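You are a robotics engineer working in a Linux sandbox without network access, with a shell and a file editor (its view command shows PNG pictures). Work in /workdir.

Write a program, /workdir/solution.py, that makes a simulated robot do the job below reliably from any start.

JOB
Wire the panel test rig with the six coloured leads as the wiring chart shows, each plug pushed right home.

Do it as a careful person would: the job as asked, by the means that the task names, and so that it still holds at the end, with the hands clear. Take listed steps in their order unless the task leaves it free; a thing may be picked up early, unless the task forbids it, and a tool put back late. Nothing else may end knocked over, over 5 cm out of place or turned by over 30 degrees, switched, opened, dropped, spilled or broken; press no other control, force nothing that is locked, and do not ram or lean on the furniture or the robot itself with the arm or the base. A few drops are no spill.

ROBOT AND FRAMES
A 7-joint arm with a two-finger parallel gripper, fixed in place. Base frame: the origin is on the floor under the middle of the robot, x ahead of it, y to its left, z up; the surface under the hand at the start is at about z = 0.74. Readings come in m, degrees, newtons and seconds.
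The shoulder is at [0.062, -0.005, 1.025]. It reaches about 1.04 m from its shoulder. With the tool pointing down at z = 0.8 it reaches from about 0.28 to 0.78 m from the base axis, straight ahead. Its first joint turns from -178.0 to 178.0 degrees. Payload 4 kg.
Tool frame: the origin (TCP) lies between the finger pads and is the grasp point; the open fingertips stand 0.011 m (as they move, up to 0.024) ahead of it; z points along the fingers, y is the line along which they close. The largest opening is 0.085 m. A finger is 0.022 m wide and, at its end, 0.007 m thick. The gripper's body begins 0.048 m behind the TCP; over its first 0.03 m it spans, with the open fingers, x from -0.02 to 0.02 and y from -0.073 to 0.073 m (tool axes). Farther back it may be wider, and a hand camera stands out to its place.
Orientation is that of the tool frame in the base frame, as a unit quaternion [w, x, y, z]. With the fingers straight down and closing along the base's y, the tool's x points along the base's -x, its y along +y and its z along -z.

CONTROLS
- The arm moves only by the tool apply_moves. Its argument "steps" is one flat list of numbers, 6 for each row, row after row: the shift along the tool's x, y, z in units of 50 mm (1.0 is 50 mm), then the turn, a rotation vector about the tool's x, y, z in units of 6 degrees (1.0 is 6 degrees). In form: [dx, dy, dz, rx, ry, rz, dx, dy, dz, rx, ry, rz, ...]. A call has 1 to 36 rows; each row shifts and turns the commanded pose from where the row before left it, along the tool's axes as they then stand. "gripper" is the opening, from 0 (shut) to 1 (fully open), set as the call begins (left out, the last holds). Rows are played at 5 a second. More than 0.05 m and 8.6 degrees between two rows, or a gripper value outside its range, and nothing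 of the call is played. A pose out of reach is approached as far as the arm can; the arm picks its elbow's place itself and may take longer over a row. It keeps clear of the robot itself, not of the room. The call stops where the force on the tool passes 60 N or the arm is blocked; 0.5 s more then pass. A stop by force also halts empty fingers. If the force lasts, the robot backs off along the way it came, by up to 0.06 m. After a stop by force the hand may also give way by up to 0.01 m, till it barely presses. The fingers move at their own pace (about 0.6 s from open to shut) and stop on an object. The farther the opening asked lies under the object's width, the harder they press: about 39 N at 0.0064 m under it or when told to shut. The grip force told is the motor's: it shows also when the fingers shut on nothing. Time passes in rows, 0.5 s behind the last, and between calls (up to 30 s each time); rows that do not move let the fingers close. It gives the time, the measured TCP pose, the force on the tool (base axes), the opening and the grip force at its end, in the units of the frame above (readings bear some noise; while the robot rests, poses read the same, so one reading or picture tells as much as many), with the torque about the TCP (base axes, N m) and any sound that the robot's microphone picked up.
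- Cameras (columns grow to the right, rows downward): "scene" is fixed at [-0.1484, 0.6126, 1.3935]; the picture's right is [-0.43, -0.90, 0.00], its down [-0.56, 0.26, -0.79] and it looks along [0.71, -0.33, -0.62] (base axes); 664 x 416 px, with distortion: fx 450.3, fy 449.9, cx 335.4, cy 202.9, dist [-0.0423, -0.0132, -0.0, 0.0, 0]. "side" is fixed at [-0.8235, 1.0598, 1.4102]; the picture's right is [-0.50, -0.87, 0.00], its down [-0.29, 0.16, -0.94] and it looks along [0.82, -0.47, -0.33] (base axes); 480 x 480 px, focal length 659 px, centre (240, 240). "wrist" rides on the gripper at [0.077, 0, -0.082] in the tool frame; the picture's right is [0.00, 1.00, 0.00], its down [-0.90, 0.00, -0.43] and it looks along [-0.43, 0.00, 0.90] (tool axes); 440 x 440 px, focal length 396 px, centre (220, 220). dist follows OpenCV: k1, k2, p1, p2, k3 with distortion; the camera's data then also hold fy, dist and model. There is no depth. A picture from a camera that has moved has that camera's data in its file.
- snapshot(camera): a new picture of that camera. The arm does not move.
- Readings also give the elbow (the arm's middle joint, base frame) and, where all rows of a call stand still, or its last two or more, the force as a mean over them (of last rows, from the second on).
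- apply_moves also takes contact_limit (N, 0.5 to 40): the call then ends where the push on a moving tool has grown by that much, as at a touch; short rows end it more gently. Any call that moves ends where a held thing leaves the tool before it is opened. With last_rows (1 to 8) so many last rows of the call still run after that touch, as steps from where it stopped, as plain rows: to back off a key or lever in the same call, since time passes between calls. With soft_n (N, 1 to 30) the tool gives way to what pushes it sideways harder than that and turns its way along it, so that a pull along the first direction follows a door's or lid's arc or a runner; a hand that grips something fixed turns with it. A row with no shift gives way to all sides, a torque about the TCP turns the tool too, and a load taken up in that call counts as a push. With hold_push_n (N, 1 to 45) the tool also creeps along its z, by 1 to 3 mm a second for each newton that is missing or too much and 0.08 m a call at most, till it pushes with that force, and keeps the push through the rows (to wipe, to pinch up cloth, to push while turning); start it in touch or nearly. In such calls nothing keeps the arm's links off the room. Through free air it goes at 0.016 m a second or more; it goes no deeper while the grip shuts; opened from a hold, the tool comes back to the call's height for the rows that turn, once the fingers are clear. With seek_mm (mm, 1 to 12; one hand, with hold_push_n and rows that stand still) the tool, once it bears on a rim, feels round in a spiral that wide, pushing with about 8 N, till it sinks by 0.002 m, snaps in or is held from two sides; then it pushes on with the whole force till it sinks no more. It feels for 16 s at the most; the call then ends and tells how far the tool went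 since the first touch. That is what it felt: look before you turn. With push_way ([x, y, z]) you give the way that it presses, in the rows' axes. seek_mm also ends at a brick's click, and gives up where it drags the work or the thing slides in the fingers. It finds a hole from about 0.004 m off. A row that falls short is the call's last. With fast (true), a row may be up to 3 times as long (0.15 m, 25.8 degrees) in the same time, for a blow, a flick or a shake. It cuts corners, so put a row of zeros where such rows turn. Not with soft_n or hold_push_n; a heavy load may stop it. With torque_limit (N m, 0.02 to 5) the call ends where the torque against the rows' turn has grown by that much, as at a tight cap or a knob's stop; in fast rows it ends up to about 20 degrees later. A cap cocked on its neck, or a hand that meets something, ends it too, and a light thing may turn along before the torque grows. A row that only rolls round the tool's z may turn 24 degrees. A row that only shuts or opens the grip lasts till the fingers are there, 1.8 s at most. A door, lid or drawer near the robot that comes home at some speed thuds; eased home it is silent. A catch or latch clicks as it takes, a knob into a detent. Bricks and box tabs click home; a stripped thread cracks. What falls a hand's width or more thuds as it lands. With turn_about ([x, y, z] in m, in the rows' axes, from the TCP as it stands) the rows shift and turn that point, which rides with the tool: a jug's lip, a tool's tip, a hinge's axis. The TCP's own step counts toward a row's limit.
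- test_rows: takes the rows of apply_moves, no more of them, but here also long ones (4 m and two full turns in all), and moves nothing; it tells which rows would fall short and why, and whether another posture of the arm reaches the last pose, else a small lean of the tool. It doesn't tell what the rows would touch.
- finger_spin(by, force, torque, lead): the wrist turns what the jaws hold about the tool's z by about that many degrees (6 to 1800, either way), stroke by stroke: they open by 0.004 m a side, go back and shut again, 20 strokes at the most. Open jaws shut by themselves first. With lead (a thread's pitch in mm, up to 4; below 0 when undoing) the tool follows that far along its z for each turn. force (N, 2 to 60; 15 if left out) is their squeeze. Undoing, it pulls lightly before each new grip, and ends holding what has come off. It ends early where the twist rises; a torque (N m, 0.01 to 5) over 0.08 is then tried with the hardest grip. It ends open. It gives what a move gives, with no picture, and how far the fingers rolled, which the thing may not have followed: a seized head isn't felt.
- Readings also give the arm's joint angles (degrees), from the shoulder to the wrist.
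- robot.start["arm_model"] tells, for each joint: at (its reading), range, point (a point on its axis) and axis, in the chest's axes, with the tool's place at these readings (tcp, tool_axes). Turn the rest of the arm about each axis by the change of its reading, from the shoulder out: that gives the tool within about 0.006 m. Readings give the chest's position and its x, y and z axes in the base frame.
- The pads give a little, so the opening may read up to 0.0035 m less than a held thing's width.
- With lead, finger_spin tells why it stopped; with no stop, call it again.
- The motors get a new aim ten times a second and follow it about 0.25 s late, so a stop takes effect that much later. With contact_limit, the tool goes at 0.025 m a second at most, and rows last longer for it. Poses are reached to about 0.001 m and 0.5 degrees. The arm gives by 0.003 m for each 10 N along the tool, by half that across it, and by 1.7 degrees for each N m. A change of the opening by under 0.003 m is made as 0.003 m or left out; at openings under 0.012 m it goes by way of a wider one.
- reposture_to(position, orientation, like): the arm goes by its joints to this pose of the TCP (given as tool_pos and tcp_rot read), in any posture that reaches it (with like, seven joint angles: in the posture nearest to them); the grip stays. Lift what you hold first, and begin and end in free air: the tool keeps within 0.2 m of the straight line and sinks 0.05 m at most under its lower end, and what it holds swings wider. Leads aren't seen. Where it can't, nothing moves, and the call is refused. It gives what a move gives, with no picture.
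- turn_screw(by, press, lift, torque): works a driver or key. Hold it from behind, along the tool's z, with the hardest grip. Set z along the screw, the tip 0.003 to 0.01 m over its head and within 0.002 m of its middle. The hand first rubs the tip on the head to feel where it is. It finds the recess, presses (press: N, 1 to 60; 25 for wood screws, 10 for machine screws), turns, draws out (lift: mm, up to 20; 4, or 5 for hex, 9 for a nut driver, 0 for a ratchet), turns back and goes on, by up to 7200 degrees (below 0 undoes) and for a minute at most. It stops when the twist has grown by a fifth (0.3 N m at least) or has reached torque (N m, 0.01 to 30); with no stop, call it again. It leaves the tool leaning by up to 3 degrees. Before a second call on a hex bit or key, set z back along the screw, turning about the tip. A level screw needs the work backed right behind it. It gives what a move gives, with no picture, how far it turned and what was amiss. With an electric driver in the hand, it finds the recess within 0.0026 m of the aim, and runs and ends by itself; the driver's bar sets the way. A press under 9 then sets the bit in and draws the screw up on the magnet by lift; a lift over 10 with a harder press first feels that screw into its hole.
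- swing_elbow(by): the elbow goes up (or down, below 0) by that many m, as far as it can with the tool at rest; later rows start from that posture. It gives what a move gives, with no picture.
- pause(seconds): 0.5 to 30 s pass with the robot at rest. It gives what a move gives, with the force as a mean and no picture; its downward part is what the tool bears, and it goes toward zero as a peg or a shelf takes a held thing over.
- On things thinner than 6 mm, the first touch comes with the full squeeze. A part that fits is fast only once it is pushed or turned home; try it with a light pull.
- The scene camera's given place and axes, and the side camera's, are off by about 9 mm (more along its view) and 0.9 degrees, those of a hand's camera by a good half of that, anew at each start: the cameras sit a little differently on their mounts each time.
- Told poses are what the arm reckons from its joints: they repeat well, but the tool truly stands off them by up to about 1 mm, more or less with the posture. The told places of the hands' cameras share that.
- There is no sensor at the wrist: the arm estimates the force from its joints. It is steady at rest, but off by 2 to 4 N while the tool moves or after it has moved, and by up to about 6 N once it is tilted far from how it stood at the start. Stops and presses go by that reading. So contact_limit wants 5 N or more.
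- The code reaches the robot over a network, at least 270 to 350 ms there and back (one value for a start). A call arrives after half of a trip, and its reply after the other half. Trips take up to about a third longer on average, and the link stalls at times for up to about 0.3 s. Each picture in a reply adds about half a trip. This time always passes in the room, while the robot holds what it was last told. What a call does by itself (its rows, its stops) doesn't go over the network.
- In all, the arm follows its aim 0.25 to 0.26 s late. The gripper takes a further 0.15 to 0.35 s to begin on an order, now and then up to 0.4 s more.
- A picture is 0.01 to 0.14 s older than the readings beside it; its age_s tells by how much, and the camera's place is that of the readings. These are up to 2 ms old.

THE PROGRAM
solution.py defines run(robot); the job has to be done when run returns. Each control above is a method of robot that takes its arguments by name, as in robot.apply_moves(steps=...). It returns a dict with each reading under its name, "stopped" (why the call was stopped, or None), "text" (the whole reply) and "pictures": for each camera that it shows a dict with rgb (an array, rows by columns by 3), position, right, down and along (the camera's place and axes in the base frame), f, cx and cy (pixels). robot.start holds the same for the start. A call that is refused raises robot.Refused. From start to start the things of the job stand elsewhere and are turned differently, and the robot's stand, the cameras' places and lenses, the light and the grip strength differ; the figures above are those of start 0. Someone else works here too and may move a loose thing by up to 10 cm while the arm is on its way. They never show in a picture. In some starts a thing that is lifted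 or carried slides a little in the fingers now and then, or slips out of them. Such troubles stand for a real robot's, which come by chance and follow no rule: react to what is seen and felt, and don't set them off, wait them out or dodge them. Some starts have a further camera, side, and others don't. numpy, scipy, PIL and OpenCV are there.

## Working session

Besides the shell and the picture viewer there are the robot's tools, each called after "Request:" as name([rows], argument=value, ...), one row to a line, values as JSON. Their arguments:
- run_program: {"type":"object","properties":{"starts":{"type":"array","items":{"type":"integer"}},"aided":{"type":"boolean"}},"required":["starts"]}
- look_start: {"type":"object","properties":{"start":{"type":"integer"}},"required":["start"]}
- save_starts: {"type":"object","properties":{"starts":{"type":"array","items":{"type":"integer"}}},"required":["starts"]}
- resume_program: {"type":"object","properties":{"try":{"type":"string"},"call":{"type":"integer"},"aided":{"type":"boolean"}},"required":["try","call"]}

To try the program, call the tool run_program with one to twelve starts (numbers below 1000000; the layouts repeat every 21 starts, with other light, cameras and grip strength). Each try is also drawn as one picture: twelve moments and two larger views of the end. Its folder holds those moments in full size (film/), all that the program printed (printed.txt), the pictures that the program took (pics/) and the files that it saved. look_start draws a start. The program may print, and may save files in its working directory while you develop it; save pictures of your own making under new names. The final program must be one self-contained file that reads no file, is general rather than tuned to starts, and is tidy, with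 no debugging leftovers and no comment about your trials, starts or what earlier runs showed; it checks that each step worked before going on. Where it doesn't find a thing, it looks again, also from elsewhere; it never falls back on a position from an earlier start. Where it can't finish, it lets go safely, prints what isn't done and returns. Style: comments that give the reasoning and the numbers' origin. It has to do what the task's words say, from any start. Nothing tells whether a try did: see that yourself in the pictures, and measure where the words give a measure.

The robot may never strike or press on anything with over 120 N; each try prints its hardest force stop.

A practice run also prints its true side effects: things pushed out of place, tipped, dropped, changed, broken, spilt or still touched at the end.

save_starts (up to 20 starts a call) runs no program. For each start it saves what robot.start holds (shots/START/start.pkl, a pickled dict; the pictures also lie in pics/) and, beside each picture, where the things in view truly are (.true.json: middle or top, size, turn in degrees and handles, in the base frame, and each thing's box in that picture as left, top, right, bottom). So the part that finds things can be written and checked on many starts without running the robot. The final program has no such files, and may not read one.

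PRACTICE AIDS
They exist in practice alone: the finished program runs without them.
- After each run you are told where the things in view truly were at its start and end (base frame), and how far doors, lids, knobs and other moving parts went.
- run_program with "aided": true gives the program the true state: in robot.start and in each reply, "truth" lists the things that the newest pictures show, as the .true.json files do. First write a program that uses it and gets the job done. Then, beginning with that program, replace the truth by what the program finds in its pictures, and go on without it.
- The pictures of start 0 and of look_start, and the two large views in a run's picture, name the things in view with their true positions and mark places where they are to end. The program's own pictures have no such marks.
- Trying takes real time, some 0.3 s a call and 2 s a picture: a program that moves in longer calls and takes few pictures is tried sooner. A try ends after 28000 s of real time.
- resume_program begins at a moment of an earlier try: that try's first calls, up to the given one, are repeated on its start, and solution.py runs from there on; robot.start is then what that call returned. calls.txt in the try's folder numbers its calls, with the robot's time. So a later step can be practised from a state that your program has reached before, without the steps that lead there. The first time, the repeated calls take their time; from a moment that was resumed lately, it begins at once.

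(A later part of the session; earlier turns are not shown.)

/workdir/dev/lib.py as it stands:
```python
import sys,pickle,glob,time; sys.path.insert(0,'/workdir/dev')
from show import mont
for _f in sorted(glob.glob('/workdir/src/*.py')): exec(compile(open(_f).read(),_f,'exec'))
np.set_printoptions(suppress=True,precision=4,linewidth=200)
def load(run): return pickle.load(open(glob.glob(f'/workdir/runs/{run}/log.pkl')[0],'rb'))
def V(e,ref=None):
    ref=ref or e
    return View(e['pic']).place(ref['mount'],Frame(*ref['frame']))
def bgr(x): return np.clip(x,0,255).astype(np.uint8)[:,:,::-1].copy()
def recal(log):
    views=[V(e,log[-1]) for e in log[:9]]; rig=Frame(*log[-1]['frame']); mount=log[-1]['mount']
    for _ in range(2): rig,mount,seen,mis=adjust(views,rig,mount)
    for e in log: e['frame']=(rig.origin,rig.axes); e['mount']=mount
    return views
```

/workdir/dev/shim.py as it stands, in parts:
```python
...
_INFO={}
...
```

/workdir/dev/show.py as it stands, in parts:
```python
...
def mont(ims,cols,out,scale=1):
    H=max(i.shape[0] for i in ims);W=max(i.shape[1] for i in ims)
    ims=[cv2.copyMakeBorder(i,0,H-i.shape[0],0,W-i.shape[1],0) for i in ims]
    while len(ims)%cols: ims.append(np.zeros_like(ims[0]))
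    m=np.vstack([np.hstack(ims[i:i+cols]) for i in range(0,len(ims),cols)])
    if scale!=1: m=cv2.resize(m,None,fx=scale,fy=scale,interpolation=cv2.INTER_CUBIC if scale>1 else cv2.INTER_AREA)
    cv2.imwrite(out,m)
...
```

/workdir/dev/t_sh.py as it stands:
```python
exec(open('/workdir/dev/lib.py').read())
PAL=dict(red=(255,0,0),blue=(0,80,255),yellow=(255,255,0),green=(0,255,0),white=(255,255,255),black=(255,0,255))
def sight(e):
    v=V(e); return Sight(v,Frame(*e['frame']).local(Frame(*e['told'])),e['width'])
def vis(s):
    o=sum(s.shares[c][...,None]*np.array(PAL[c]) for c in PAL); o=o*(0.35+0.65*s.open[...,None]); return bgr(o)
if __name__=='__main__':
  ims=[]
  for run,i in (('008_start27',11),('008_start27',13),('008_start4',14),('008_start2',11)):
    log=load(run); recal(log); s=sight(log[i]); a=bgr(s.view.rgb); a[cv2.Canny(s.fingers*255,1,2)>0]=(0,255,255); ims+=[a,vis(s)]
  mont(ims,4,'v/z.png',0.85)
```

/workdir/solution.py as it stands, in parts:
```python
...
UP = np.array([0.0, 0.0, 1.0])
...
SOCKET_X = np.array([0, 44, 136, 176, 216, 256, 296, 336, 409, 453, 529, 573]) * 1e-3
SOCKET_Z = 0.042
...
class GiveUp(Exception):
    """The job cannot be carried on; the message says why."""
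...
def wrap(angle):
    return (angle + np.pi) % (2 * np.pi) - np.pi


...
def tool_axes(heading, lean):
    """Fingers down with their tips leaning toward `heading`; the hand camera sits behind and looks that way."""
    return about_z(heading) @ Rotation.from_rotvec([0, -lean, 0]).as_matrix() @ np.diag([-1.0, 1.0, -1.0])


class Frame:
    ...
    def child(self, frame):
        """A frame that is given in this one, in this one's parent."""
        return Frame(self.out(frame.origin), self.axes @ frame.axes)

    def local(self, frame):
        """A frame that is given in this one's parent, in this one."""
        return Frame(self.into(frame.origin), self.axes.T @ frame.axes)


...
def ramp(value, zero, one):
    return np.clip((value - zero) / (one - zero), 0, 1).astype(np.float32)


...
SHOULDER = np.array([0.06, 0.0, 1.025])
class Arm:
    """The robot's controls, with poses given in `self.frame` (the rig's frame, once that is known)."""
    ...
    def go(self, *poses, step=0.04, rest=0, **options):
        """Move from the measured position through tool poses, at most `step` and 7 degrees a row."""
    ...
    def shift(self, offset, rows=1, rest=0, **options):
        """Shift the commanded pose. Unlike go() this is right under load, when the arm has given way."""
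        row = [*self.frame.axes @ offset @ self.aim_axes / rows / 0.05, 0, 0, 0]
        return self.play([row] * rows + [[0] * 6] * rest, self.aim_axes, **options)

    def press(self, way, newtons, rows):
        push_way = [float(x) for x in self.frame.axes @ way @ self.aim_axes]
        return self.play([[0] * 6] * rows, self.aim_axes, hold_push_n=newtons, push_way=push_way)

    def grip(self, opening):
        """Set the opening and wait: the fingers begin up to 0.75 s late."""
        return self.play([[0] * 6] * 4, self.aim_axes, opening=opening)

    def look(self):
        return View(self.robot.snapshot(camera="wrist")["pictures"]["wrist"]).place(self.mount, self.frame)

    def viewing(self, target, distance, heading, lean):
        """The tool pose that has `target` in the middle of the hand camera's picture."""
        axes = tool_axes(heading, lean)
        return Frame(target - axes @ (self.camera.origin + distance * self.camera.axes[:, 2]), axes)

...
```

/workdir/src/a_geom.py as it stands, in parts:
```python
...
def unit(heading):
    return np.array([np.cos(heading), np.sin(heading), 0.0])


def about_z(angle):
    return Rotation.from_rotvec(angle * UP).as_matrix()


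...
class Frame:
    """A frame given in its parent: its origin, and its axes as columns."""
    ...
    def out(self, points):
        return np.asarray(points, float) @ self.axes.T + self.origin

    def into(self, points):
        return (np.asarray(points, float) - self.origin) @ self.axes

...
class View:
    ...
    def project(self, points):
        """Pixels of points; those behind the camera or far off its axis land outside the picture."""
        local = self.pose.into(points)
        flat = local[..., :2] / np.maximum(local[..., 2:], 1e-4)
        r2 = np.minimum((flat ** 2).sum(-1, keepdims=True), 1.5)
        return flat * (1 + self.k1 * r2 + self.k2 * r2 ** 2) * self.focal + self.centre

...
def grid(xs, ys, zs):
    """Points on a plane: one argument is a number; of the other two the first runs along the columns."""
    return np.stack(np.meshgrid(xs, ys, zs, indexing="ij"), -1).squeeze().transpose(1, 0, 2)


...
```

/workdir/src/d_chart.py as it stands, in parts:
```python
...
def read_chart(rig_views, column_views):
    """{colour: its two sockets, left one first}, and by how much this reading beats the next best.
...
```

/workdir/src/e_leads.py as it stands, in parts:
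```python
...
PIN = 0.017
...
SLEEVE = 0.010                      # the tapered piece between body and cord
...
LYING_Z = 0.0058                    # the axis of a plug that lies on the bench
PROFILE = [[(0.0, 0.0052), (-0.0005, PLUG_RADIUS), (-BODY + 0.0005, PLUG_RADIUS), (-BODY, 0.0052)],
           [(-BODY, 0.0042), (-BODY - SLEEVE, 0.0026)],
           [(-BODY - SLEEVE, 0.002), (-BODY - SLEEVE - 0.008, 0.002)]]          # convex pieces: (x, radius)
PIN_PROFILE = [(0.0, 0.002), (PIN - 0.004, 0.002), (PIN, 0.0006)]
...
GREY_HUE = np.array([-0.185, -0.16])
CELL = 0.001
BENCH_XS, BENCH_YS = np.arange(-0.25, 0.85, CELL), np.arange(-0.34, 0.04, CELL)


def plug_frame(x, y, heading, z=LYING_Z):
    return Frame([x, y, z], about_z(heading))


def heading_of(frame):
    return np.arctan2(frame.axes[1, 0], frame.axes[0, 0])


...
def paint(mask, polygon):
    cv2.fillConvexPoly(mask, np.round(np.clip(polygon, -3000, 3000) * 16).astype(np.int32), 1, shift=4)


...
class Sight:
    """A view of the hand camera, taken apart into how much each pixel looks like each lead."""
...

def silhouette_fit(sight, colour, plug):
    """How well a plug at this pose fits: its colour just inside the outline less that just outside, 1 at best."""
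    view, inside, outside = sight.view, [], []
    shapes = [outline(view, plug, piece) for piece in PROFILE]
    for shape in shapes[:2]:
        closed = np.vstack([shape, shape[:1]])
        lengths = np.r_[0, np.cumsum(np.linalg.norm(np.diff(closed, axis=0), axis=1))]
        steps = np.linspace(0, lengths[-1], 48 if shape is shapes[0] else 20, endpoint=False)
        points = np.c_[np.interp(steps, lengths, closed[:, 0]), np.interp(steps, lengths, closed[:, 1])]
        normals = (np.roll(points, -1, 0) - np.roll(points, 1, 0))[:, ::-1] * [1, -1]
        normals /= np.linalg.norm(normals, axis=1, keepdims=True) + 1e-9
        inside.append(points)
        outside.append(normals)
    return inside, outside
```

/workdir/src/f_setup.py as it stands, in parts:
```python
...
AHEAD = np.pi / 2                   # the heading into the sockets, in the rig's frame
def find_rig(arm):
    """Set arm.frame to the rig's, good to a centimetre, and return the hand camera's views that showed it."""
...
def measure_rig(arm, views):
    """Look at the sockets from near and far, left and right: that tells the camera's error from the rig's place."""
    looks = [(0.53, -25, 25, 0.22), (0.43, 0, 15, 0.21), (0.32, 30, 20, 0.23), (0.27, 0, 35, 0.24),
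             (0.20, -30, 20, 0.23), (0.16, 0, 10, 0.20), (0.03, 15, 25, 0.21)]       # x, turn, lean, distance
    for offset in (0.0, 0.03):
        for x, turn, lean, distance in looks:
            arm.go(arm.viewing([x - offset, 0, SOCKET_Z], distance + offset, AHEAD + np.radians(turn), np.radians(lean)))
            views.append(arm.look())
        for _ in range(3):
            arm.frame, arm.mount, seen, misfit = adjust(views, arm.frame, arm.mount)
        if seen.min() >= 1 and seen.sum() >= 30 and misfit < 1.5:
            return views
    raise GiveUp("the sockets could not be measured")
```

View /workdir/start0/pics/000_scene.png

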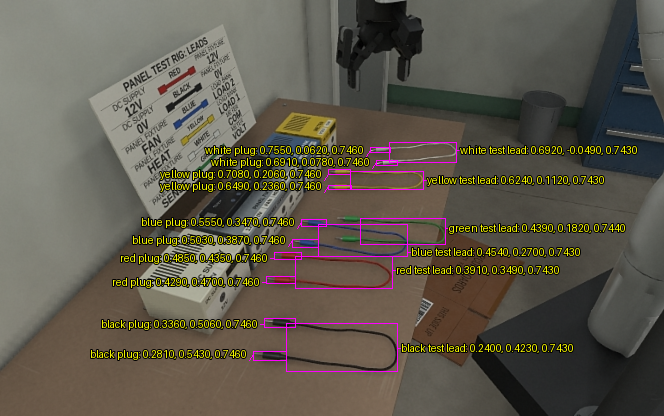

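```bash
cd /workdir && python dev/t_sh.py; cat dev/mont.py dev/show.py; cat dev/ex5.py; python -c "
import json;d=json.load(open('shots/0/pics/000_scene.true.json'));print(json.dumps(d)[:2500])"
```

```text
import pickle,sys,numpy as np,cv2
def L(s): return pickle.load(open(f'/workdir/shots/{s}/start.pkl','rb'))
if __name__=='__main__':
    for g in range(0,21,6):
        ims=[]
        for s in range(g,g+6):
            im=L(s)['pictures']['scene']['rgb'][:,:,::-1].copy()
            cv2.putText(im,str(s),(5,25),0,0.8,(0,255,255),2)
            ims.append(im)
        print([i.shape for i in ims])
        H=max(i.shape[0] for i in ims);W=max(i.shape[1] for i in ims)
        ims=[cv2.copyMakeBorder(i,0,H-i.shape[0],0,W-i.shape[1],0) for i in ims]
        cv2.imwrite(f'/workdir/v/scene{g}.png',np.vstack([np.hstack(ims[i:i+2]) for i in (0,2,4)]))
    for s in range(40):
        d=L(s);print(s,d['tool_pos'],d['tcp_rot'],list(d['pictures']),d['pictures']['scene']['position'],d['pictures']['wrist']['f'],d['pictures']['wrist']['rgb'].shape,d['chest position'],d['joint angles'])
import sys,glob,cv2,numpy as np
def mont(ims,cols,out,scale=1):
    H=max(i.shape[0] for i in ims);W=max(i.shape[1] for i in ims)
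    ims=[cv2.copyMakeBorder(i,0,H-i.shape[0],0,W-i.shape[1],0) for i in ims]
    while len(ims)%cols: ims.append(np.zeros_like(ims[0]))
    m=np.vstack([np.hstack(ims[i:i+cols]) for i in range(0,len(ims),cols)])
    if scale!=1: m=cv2.resize(m,None,fx=scale,fy=scale,interpolation=cv2.INTER_CUBIC if scale>1 else cv2.INTER_AREA)
    cv2.imwrite(out,m)
if __name__=='__main__':
    run=sys.argv[1]; cols=int(sys.argv[2]); sc=float(sys.argv[3]); ims=[]
    for n in sys.argv[4:]:
        for f in sorted(glob.glob(f'/workdir/runs/{run}*/pics/{int(n):03d}_*.png')):
            im=cv2.imread(f); cv2.putText(im,n,(3,14),0,0.5,(0,255,255),1); ims.append(im)
    mont(ims,cols,'/workdir/v/z.png',sc)
def run(robot):
    A=Arm(robot)
    yaw=np.radians(45); n=np.array([np.cos(yaw),np.sin(yaw),0]); u=np.array([np.sin(yaw),-np.cos(yaw),0]); Z=np.array([0,0,1.])
    B=np.array([n,u,Z]); S=np.array([0.5012, 0.4845, 0.781]); R=down_R(yaw,np.radians(15))
    def rep(tag,r):
        A.last=r; Rm=qR(r['tcp_rot']); g=np.array(r['tool_pos'])+Rm[:,2]*0.02
        ex=[l for l in r['text'].split('\n') if l.split(':')[0] not in ('time_s','tool_pos','tcp_rot','ft_force','width','finger_force','joint angles','elbow','chest position','chest axes','mean force','ft_torque',"joints allow a turn about the tool's z of")]
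        print(tag,'t',r['time_s'],'g',np.round(B@(g-S)*1e3,1),'rot',np.round(B@np.degrees(Rot.from_matrix(Rm@R.T).as_rotvec()),2),'F',np.round(B@r['ft_force'],1),'T',np.round(B@r['ft_torque'],2),r['stopped'],ex); return r
    def shift(d,still=3,rows=1,**k):
        v=R.T@(B.T@np.array(d))*1e-3/0.05/rows
        return rep(f'{d}',robot.apply_moves(steps=[*map(float,v),0.,0.,0.]*rows+[0.]*6*still,**k))
    way=[float(x) for x in R.T@n]

    def to(g):
        for i in range(2):
            r=A.last; Rm=qR(r['tcp_rot']); cur=B@(np.array(r['tool_pos'])+Rm[:,2]*0.02-S)*1e3
            d=np.array(g)-cur
            v=R.T@(B.T@d)*1e-3/0.05
            A.last=robot.apply_moves(steps=[*map(float,v),0.,0.,0.])
    for du,dz in ((0,0),(1.5,0),(2.5,0),(3.5,0),(-1.5,0),(-2.5,0),(-3.5,0),(0,1.5),(0,2.5),(0,3.5),(0,-1.5),(0,-2.5),(0,-3.5),(0,-4.5)):
        to((-39,-0.7+du,1.3+dz)); rep(f'-- {du} {dz}',A.last)
        r=shift((0,0,0),still=8,hold_push_n=9,push_way=way)
        A.snap()
        v=R.T@(-n)*0.024/0.05; A.last=robot.apply_moves(steps=[*map(float,v),0.,0.,0.])
    to((-39,-0.7+3.5,1.3+2)); rep('seek',A.last)
    shift((0,0,0),still=8,hold_push_n=26,push_way=way,seek_mm=5); A.snap()
    A.save()
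{"time_s": 0.0, "things": [{"name": "red test lead", "centre": [0.391, 0.349, 0.743], "corners": [[0.333, 0.294, 0.742], [0.363, 0.274, 0.742], [0.471, 0.413, 0.746], [0.415, 0.448, 0.746]], "top_z": 0.746, "box": [295, 256, 392, 288]}, {"name": "red plug", "centre": [0.429, 0.47, 0.746], "size": [0.012, 0.012, 0.055], "yaw": -32.0, "tilt": 90, "foot_top_z": [0.74, 0.752], "box": [266, 276, 295, 283]}, {"name": "red plug", "centre": [0.485, 0.435, 0.746], "size": [0.012, 0.012, 0.055], "yaw": -32.0, "tilt": 90, "foot_top_z": [0.74, 0.752], "box": [274, 252, 301, 259]}, {"name": "black test lead", "centre": [0.24, 0.423, 0.743], "corners": [[0.178, 0.375, 0.742], [0.223, 0.351, 0.742], [0.322, 0.485, 0.746], [0.267, 0.522, 0.746]], "top_z": 0.746, "box": [286, 323, 397, 371]}, {"name": "black plug", "centre": [0.281, 0.543, 0.746], "size": [0.012, 0.012, 0.055], "yaw": -34.0, "tilt": 90, "foot_top_z": [0.74, 0.752], "box": [253, 351, 286, 360]}, {"name": "black plug", "centre": [0.336, 0.506, 0.746], "size": [0.012, 0.012, 0.055], "yaw": -34.0, "tilt": 90, "foot_top_z": [0.74, 0.752], "box": [264, 318, 295, 327]}, {"name": "blue test lead", "centre": [0.454, 0.27, 0.743], "corners": [[0.393, 0.223, 0.742], [0.428, 0.195, 0.742], [0.539, 0.326, 0.746], [0.487, 0.367, 0.746]], "top_z": 0.746, "box": [318, 224, 407, 256]}, {"name": "blue plug", "centre": [0.503, 0.387, 0.746], "size": [0.012, 0.012, 0.055], "yaw": -38.0, "tilt": 90, "foot_top_z": [0.74, 0.752], "box": [292, 239, 318, 247]}, {"name": "blue plug", "centre": [0.555, 0.347, 0.746], "size": [0.012, 0.012, 0.055], "yaw": -38.0, "tilt": 90, "foot_top_z": [0.74, 0.752], "box": [301, 219, 326, 226]}, {"name": "yellow test lead", "centre": [0.624, 0.112, 0.743], "corners": [[0.571, 0.062, 0.742], [0.612, 0.033, 0.742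], [0.697, 0.184, 0.746], [0.638, 0.213, 0.746]], "top_z": 0.746, "box": [350, 171, 423, 189]}, {"name": "yellow plug", "centre": [0.649, 0.236, 0.746], "size": [0.012, 0.012, 0.055], "yaw": -27.0, "tilt": 90, "foot_top_z": [0.74, 0.752], "box": [328, 185, 351, 189]}, {"name": "yellow plug", "centre": [0.708, 0.206, 0.746], "size": [0.012, 0.012, 0.055], "yaw": -27.0, "tilt": 90, "foot_top_z": [0.74, 0.752], "box": [328, 169, 350, 174]}, {"name": "white test lead", "centre": [0.692, -0.049, 0.743], "corners": [[0.65, -0.114, 0.742], [0.701, -0.123, 0.742], [0.749, 0.037, 0.746], [0.685, 0.054, 0.746]], "top_z": 0.746, "box": [389, 142, 456, 162]}, {"name": "white plug", "centre": [0.691, 0.0
```

View /workdir/v/z.png

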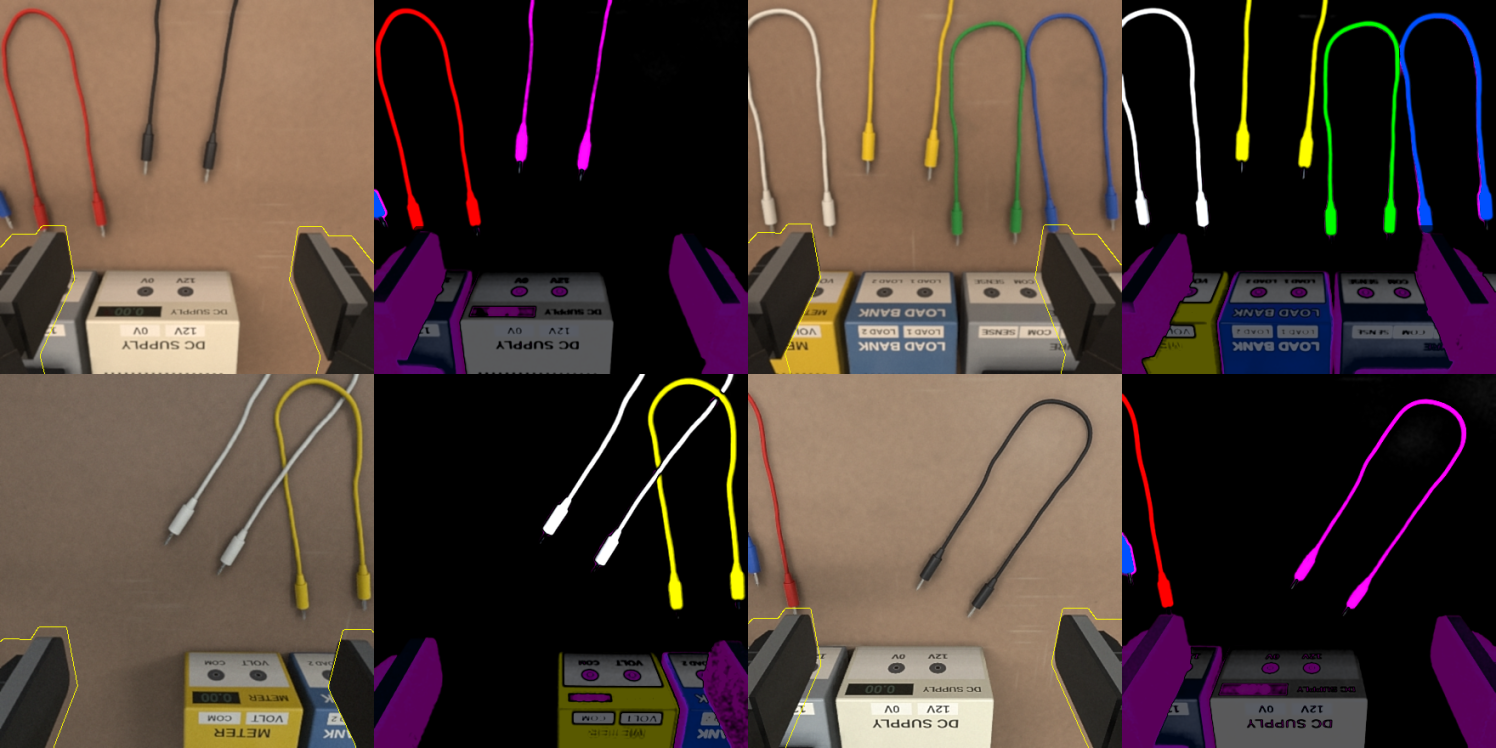

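```bash
cd /workdir && python - <<'EOF'
s=open('src/e_leads.py').read()
s=s[:s.index('def silhouette_fit')]
s=s.replace('''CELL = 0.001
BENCH_XS, BENCH_YS = np.arange(-0.25, 0.85, CELL), np.arange(-0.34, 0.04, CELL)
''','''CELL = 0.001
BENCH_XS, BENCH_YS = np.arange(-0.3, 0.9, CELL), np.arange(-0.34, 0.06, CELL)
''')
s+='''def patch(xs, ys):
    """Points in a plug's own plane, from ranges in millimetres."""
    return np.array([[x, y, 0.0] for x in xs for y in ys]) * 1e-3


class Bench:
    """What some sights show of the bench, as maps seen from above."""

    # Where a plug shows its colour, and where it doesn't. The sleeve tells its back from its front.
    BODY = patch(range(-27, 0, 2), (-4, -2, 0, 2, 4))
    TAIL = patch(range(-40, -29, 2), (-1.5, 0, 1.5))
    BESIDE = np.vstack([patch(range(-27, 0, 3), (-8, 8)), patch((-40, -38, -36), (-5.5, 5.5))])
    BEFORE = patch((6, 8, 10), (-4, -2, 0, 2, 4))

    def __init__(self, sights, height=LYING_Z):
        spots = grid(BENCH_XS, BENCH_YS, height).astype(np.float32)
        self.sights = sights
        best = np.zeros(spots.shape[:2], np.float32)
        self.shares = {colour: best.copy() for colour in INK}
        for sight in sights:
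            # Each cell is taken from the picture that has it farthest from a finger or a rim.
            pixels = np.clip(sight.view.project(spots), -1e4, 1e4).astype(np.float32)
            margin = cv2.distanceTransform(np.pad(sight.open.astype(np.uint8), 1), cv2.DIST_L2, 3)[1:-1, 1:-1]
            margin = cv2.remap(margin, pixels, None, cv2.INTER_LINEAR)
            for colour, share in self.shares.items():
                np.copyto(share, cv2.remap(sight.shares[colour], pixels, None, cv2.INTER_LINEAR), where=margin > best)
            best = np.maximum(best, margin)
        self.unseen = (best < 1).astype(np.float32)
        for share in self.shares.values():
            share *= 1 - self.unseen
        self.leads = np.max(list(self.shares.values()), axis=0)

    @staticmethod
    def at(layer, points):
        cells = (points[..., 1] - BENCH_YS[0]) / CELL, (points[..., 0] - BENCH_XS[0]) / CELL
        return ndimage.map_coordinates(layer, cells, order=1, mode="nearest")

    def plug_scores(self, own, hidden, poses):
        """For poses (x, y, heading): near 1 for a plug, under 0.5 for a cord or two. `hidden` cells don't count."""
        x, y, heading = (poses[:, k, None] for k in range(3))

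        def mean(layer, spots):
            turned = (spots[:, 0] + 1j * spots[:, 1]) * np.exp(1j * heading)
            return self.at(layer, np.stack([x + turned.real, y + turned.imag], -1)).mean(1)

        body = mean(own, self.BODY) + 0.6 * mean(hidden, self.BODY)
        tail = mean(own, self.TAIL) + 0.6 * mean(hidden, self.TAIL)
        return 0.8 * body + 0.2 * tail - 0.6 * mean(own, self.BESIDE) - 0.3 * mean(own, self.BEFORE)

    def plugs(self, colour, count):
        """Up to `count` plugs of a colour that lie on the bench, the clearest first."""
        own = self.shares[colour]
        hidden = np.clip(np.maximum(self.leads - own, self.unseen), 0, 1 - own)
        # A disc 9 mm across fits into a plug's body but not into a cord.
        thick = cv2.filter2D(own, -1, cv2.getStructuringElement(cv2.MORPH_ELLIPSE, (9, 9)) / 57.0)
        found = []
        for _ in range(8):
            row, column = np.unravel_index(thick.argmax(), thick.shape)
            if thick[row, column] < 0.75:
                break
            spot = np.array([BENCH_XS[column], BENCH_YS[row], 0.0])
            poses = np.array([[*(spot + about_z(heading) @ [back, side, 0])[:2], heading]
                              for heading in np.radians(np.arange(0, 360, 8))
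                              for back in np.arange(0.002, 0.031, 0.002) for side in (-0.0015, 0, 0.0015)])
            pose = poses[self.plug_scores(own, hidden, poses).argmax()]
            for size in (1.0, 0.5, 0.25):
                poses = pose + size * patch_steps()
                scores = self.plug_scores(own, hidden, poses)
                pose = poses[scores.argmax()]
            plug = plug_frame(*pose)
            middle = plug.out([-BODY / 2, 0, 0])
            if scores.max() > 0.68 and all(np.linalg.norm(middle - other.out([-BODY / 2, 0, 0])) > 0.009 for _, other in found):
                found.append((scores.max(), plug))
                thick[self.footprint(plug, 0.001) > 0] = 0
            cv2.circle(thick, (int(column), int(row)), 6, 0, -1)
        return sorted(found, key=lambda item: -item[0])[:count]

    def footprint(self, plug, grow):
        mask = np.zeros(self.unseen.shape, np.uint8)
        for piece in (*PROFILE, PIN_PROFILE):
            corners = plug.out([[x + end * grow, side * (radius + grow), 0] for x, radius in piece
                                for end in (-1, 1) for side in (-1, 1)])
            cells = (corners[:, :2] - [BENCH_XS[0], BENCH_YS[0]]) / CELL
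            paint(mask, cv2.convexHull(cells.astype(np.float32))[:, 0])
        return mask

    def cord(self, colour, plug):
        """Points 4 mm apart along the cord from the back of a plug, carried straight on where it is hidden."""
        path, heading, lost = [plug.out([-BODY - SLEEVE, 0, 0])], heading_of(plug) + np.pi, 0
        turns = np.radians(np.arange(-30, 31, 3))
        while len(path) < 100 and lost < 6:
            rays = path[-1] + np.array([unit(heading + turn) for turn in turns])[:, None] * np.arange(0.002, 0.013, 0.002)[:, None]
            fits = self.at(self.shares[colour], rays).mean(1) - 0.5 * turns ** 2
            lost = lost + 1 if fits.max() < 0.3 else 0
            heading += 0 if lost else turns[fits.argmax()]
            path.append(path[-1] + 0.004 * unit(heading))
        return np.array(path[:len(path) - lost])


def patch_steps():
    steps = np.arange(-2, 3)
    return np.stack(np.meshgrid(steps * 0.001, steps * 0.001, steps * np.radians(2.5)), -1).reshape(-1, 3)


'''
open('src/e_leads.py','w').write(s)
EOF
cat > dev/t_det.py <<'EOF'
exec(open('/workdir/dev/t_sh.py').read().split("if __name__")[0])
def tplugs(e,ref=None):
    fr=Frame(*(ref or e)['frame']); out=[]
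    tr=e['truth']; tr=tr['things'] if isinstance(tr,dict) else tr
    for t in tr or []:
        if t['name'].endswith('plug'): out.append((t['name'].split()[0],fr.into(t['centre']),t))
    return out
def bvis(b):
    o=sum(b.shares[c][...,None]*np.array(PAL[c]) for c in PAL)*0.7+b.unseen[...,None]*40; return bgr(o)
def cell(p): return (int(round((p[0]-BENCH_XS[0])/CELL)),int(round((p[1]-BENCH_YS[0])/CELL)))
def drawplug(im,b,p,c=None):
    im[cv2.Canny(b.footprint(p,0.001)*255,1,2)>0]=(255,255,0)
    if c is not None:
        for q in b.cord(c,p)[::2]: cv2.circle(im,cell(q),1,(0,128,255),-1)
if __name__=='__main__':
  ims=[]
  for run in ('008_start27','008_start4','008_start2'):
    log=load(run); recal(log); t=time.time(); b=Bench([sight(e) for e in log[11:15]]); im=bvis(b); t1=time.time()
    for c in INK:
        r=b.plugs(c,3); print(c,[(round(s,2),np.round(p.out([-0.0105,0,0])[:2]*1e3,1).tolist(),round(np.degrees(heading_of(p)))) for s,p in r])
        for s,p in r: drawplug(im,b,p,c)
    print(t1-t,time.time()-t1); ims.append(im[::-1])
  mont(ims,1,'v/z.png',1)
EOF
python dev/t_det.py
```

```text
red [(np.float32(0.99), [161.5, -69.6], 94), (np.float32(0.98), [95.2, -75.1], 94)]
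black [(np.float32(0.98), [-25.4, -140.7], 83), (np.float32(0.97), [39.9, -149.4], 83)]
blue [(np.float32(0.99), [203.3, -84.0], 104), (np.float32(0.97), [267.4, -68.7], 103)]
yellow [(np.float32(0.98), [402.3, -145.5], 84), (np.float32(0.98), [468.0, -151.6], 83)]
white [(np.float32(0.99), [583.2, -76.3], 89), (np.float32(0.97), [516.8, -74.5], 89)]
green [(np.float32(0.99), [374.1, -64.2], 93), (np.float32(0.99), [308.0, -67.3], 92)]
0.28603219985961914 0.48335933685302734
red [(np.float32(1.0), [140.3, -70.1], 102), (np.float32(0.99), [75.5, -83.4], 102)]
black [(np.float32(0.99), [-24.1, -137.5], 73), (np.float32(0.98), [38.9, -157.0], 73)]
blue [(np.float32(0.99), [211.2, -114.3], 86), (np.float32(0.99), [276.8, -119.5], 86)]
yellow [(np.float32(0.98), [418.4, -83.2], 103), (np.float32(0.95), [482.4, -74.0], 103)]
white [(np.float32(0.99), [613.5, -152.4], 57), (np.float32(0.99), [560.8, -120.6], 63)]
green [(np.float32(0.99), [377.3, -75.5], 94), (np.float32(0.99), [311.4, -79.9], 95)]
0.23171305656433105 0.45279908180236816
red [(np.float32(1.0), [226.1, -73.7], 87), (np.float32(0.99), [159.7, -65.8], 92)]
black [(np.float32(0.98), [-47.8, -64.2], 60), (np.float32(0.98), [9.2, -97.4], 60)]
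blue [(np.float32(1.0), [195.9, -106.5], 90), (np.float32(0.99), [259.5, -109.0], 86)]
yellow [(np.float32(0.99), [426.4, -73.4], 84), (np.float32(0.98), [492.0, -80.6], 83)]
white [(np.float32(0.96), [616.4, -102.8], 119), (np.float32(0.96), [558.3, -134.8], 120)]
green [(np.float32(0.99), [358.5, -83.6], 64), (np.float32(0.99), [299.0, -58.4], 65)]
0.20544695854187012 0.3971571922302246
```

View /workdir/v/z.png

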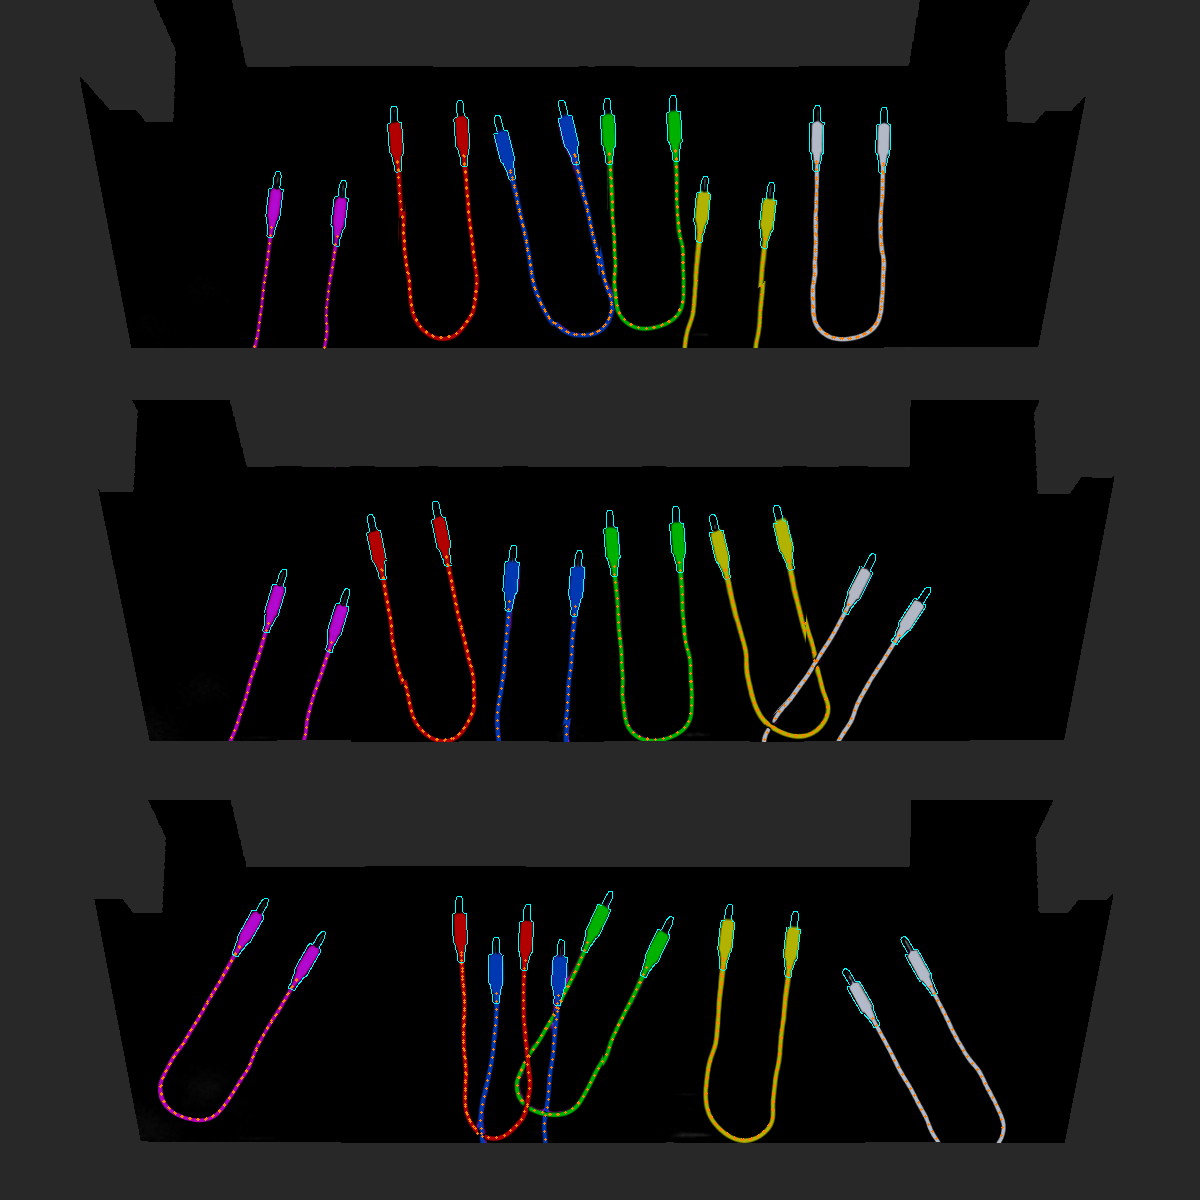

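```bash
cd /workdir && python - <<'EOF'
s=open('src/e_leads.py').read()
s=s.replace("np.arange(-0.34, 0.06, CELL)","np.arange(-0.42, 0.06, CELL)")
open('src/e_leads.py','w').write(s)
s=open('src/f_setup.py').read()
s=s.replace("(0.27, 0, 35, 0.24)","(0.27, 0, 25, 0.24)")
s+='''def look_up_wiring(arm, rig_views):
    """{colour: its two sockets} from the chart; an unclear reading is tried again from elsewhere."""
    best, wiring = 0.0, None
    for inward, distance, lean in ((0.065, 0.42, 45), (0.03, 0.38, 48), (0.09, 0.40, 42)):
        views = []
        for column in CHART_COLUMNS:
            target = CHART.out([column - np.sign(column) * inward, 0, 0.05])
            arm.go(arm.viewing(target, distance, AHEAD, np.radians(lean)))
            views.append(arm.look())
        reading, margin = read_chart(rig_views, views)
        if margin > best:
            best, wiring = margin, reading
        if best > 0.15:
            break
    if best < 0.03:
        raise GiveUp("the chart could not be read")
    return wiring


'''
open('src/f_setup.py','w').write(s)
EOF
cat > src/g_job.py <<'EOF'
# ---------------------------------------------------------------------------------------- the job

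PINCH = 0.020                       # along the tool from the TCP to where a plug's axis crosses the pads
GRIP_BACK = 0.0175
APPROACH_OPENING = 0.019
CARRY_Z = 0.068
WAY_IN = np.array([0.0, 1.0, 0.0])


def grasp_pose(point, heading, lean, clearance=-0.0003):
    """The tool pose with the pads round `point` and the fingers' lowest corner `clearance` above the bench."""
    axes = tool_axes(heading, lean)
    origin = point - PINCH * axes[:, 2]
    origin[2] = clearance + 0.025 * np.cos(lean) + 0.011 * abs(np.sin(lean))
    return Frame(origin, axes)


def raised(pose, height):
    return Frame(pose.origin + height * UP, pose.axes)


def distance_to_path(points, path):
    return np.linalg.norm(np.asarray(points)[:, None, :2] - path[None, :, :2], axis=2).min(1)


class Job:
    def __init__(self, arm, wiring):
        self.arm, self.wiring = arm, wiring
        self.seated = set()

    def sight(self):
        return Sight(self.arm.look(), self.arm.tool, self.arm.width)

    def open_sockets(self, colour):
        return [k for k in self.wiring[colour] if k not in self.seated]

    def survey(self):
        arm, sights = self.arm, []
        xs = (0.02, 0.28, 0.54)
        if arm.tool.origin[2] < 0.12:
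            arm.go(raised(arm.tool, 0.12 - arm.tool.origin[2]), opening=APPROACH_OPENING)
        for x in xs if arm.tool.origin[0] < 0.28 else xs[::-1]:
            arm.go(arm.viewing([x, -0.13, 0], 0.37, AHEAD, 0.0), opening=APPROACH_OPENING)
            sights.append(self.sight())
        bench = Bench(sights)
        plugs = [(colour, plug) for colour in self.wiring
                 for _, plug in bench.plugs(colour, len(self.open_sockets(colour)))]
        return bench, plugs

    def clutter(self, bench, plug, others):
        """Square millimetres of other things where the fingers are to come down."""
        things = bench.leads * (1 - bench.footprint(plug, 0.0025))
        for other in others:
            things = np.maximum(things, bench.footprint(other, 0.001))
        zone = patch(range(-31, -4), range(-18, 19))
        return float((bench.at(things, plug.out(zone)) > 0.5).sum())

    def lean_for(self, plug, socket):
        for lean in np.radians([15, 20, 25]):
            poses = [grasp_pose(plug.origin, heading_of(plug), lean),
                     raised(grasp_pose(np.array([SOCKET_X[socket], -0.01, 0]), AHEAD, lean), 0.035)]
            wrists = [self.arm.frame.out(pose.out([0, 0, -0.3095])) for pose in poses]
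            if max(np.linalg.norm(wrist - SHOULDER) for wrist in wrists) < 0.72:
                break
        return lean

    def choose(self, bench, plugs):
        options = []
        for colour, plug in plugs:
            others = [other for _, other in plugs if other is not plug]
            clutter = self.clutter(bench, plug, others)
            cord = bench.cord(colour, plug)
            sockets = self.open_sockets(colour)
            twin = [other for c, other in plugs if c == colour and other is not plug]
            for socket in sockets:
                start = np.array([SOCKET_X[socket], -0.04, 0])
                slack = np.linalg.norm((cord - start)[:, :2], axis=1) <= 0.004 * np.arange(len(cord)) - 0.02
                end = cord[slack.argmax() if slack.any() else min(len(cord) - 1, 55)]
                knee = start + [0, -0.04, 0]
                path = np.vstack([np.linspace(start, knee, 8), np.linspace(knee, end, 40)])
                gaps = distance_to_path([o.out([-GRIP_BACK, 0, 0]) for o in others], path) if others else np.zeros(0)
                cost = ramp(gaps, 0.05, 0.02).sum() + (0.3 * ramp(gaps, 0.12, 0.03).sum())
                if twin and (plug.origin[0] < twin[0].origin[0]) != (socket == sockets[0]):
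                    cost += 0.8
                cost += 10 * (clutter > 8) + 0.01 * clutter + 0.5 * abs(plug.origin[0] - start[0])
                options.append((cost, clutter, colour, plug, socket))
        options.sort(key=lambda o: o[0])
        print("options", [(round(float(o[0]), 2), o[1], o[2], round(o[3].origin[0] * 1e3), o[4]) for o in options[:6]])
        return options[0]

    def pick(self, colour, plug, lean):
        arm = self.arm
        for height in (0.065, 0.018):
            pose = grasp_pose(plug.out([-GRIP_BACK, 0, 0]), heading_of(plug), lean)
            arm.go(raised(pose, height), opening=APPROACH_OPENING, rest=1)
            bench = Bench([self.sight()])
            found = sorted(bench.plugs(colour, 2), key=lambda f: np.linalg.norm(f[1].origin - plug.origin))
            print("close", [(round(float(s), 2), np.round((p.origin - plug.origin) * 1e3, 1), round(np.degrees(wrap(heading_of(p) - heading_of(plug))), 1)) for s, p in found])
            if not found or np.linalg.norm(found[0][1].origin - plug.origin) > 0.008:
                return None
            plug = found[0][1]
            print("clutter", self.clutter(bench, plug, []))
        pose = grasp_pose(plug.out([-GRIP_BACK, 0, 0]), heading_of(plug), lean)
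        arm.go(pose, step=0.009, rest=1)
        arm.grip(0.0)
        if not 0.0105 < arm.width < 0.013:
            print("bad width", arm.width)
            arm.grip(APPROACH_OPENING)
            return None
        tool = arm.tool
        front = tool.into(plug.origin) * [1, 0, 1]
        held = Frame(front, tool.axes.T @ about_z(np.arctan2(-tool.axes[1, 0], -tool.axes[0, 0])))
        _INFO.update(colour=colour, held=(held.origin, held.axes), stage="ref")
        arm.look()
        return held

    def holding(self, held, plug):
        """The tool pose that puts the held plug at `plug`."""
        return plug.child(held.local(Frame(np.zeros(3), np.eye(3))))

    def insert(self, held, socket):
        arm = self.arm
        now = arm.tool.child(held)
        x = SOCKET_X[socket]
        y = min(now.origin[1], -0.07)
        arm.go(self.holding(held, plug_frame(now.origin[0], y, heading_of(now), 0.02)),
               self.holding(held, plug_frame(now.origin[0], y, heading_of(now), CARRY_Z)),
               self.holding(held, plug_frame(x, -0.085, AHEAD, CARRY_Z)),
               self.holding(held, plug_frame(x, -0.085, AHEAD, 0.05)), step=0.025, rest=1)
        _INFO.update(stage="carried", socket=socket)
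        arm.look()
        if arm.width < 0.009:
            return False
        for dz in (0, 0.0025, -0.0025):
            aim = self.holding(held, plug_frame(x, -PIN - 0.003, AHEAD, SOCKET_Z + 0.0003 + dz))
            arm.go(aim, step=0.02, rest=1)
            arm.go(aim, rest=1)
            _INFO.update(stage="before")
            arm.look()
            arm.press(WAY_IN, 9, 8)
            depth = arm.tool.child(held).origin[1]
            print("depth", depth * 1e3)
            _INFO.update(stage="in")
            arm.look()
            if depth > -0.011:
                break
            arm.shift([0, -0.012, 0])
        else:
            arm.shift([0, -0.04, 0], rows=2)
            arm.grip(APPROACH_OPENING)
            return False
        arm.sounds.clear()
        for newtons in (26, 32, 38):
            arm.press(WAY_IN, newtons, 10)
            if any("snap" in s for s in arm.sounds):
                break
        print("snap", arm.sounds, arm.tool.child(held).origin * 1e3)
        arm.press(WAY_IN, 3, 5)
        arm.grip(APPROACH_OPENING)
        _INFO.update(stage="released")
        arm.look()
        arm.go(Frame(arm.tool.origin - 0.03 * arm.tool.axes[:, 2], arm.aim_axes.T.T if False else arm.frame.axes.T @ arm.aim_axes), step=0.015)
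        return True

    def wire(self):
        for _ in range(18):
            if len(self.seated) == 12:
                break
            _INFO.clear(); _INFO.update(stage="survey", seated=sorted(self.seated))
            bench, plugs = self.survey()
            print("found", len(plugs), "of", 12 - len(self.seated))
            if not plugs:
                break
            cost, clutter, colour, plug, socket = self.choose(bench, plugs)
            print("=== take", colour, np.round(plug.origin * 1e3), round(np.degrees(heading_of(plug))), "->", socket)
            _INFO.update(stage="pick", colour=colour)
            held = self.pick(colour, plug, self.lean_for(plug, socket))
            if held is not None and self.insert(held, socket):
                self.seated.add(socket)
        _INFO.clear(); _INFO.update(stage="survey", seated=sorted(self.seated))
        self.survey()


def run(robot):
    arm = Arm(robot)
    wiring = look_up_wiring(arm, measure_rig(arm, find_rig(arm)))
    print(wiring)
    Job(arm, wiring).wire()
EOF
cat > dev/build.sh <<'EOF'
#!/bin/bash
cd /workdir; cat src/*.py > solution.py; [ "$1" = clean ] || cat dev/shim.py >> solution.py; python -c "import ast;ast.parse(open('solution.py').read())"; wc -l solution.py
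EOF
chmod +x dev/build.sh; dev/build.sh
```

```text
920 solution.py
```

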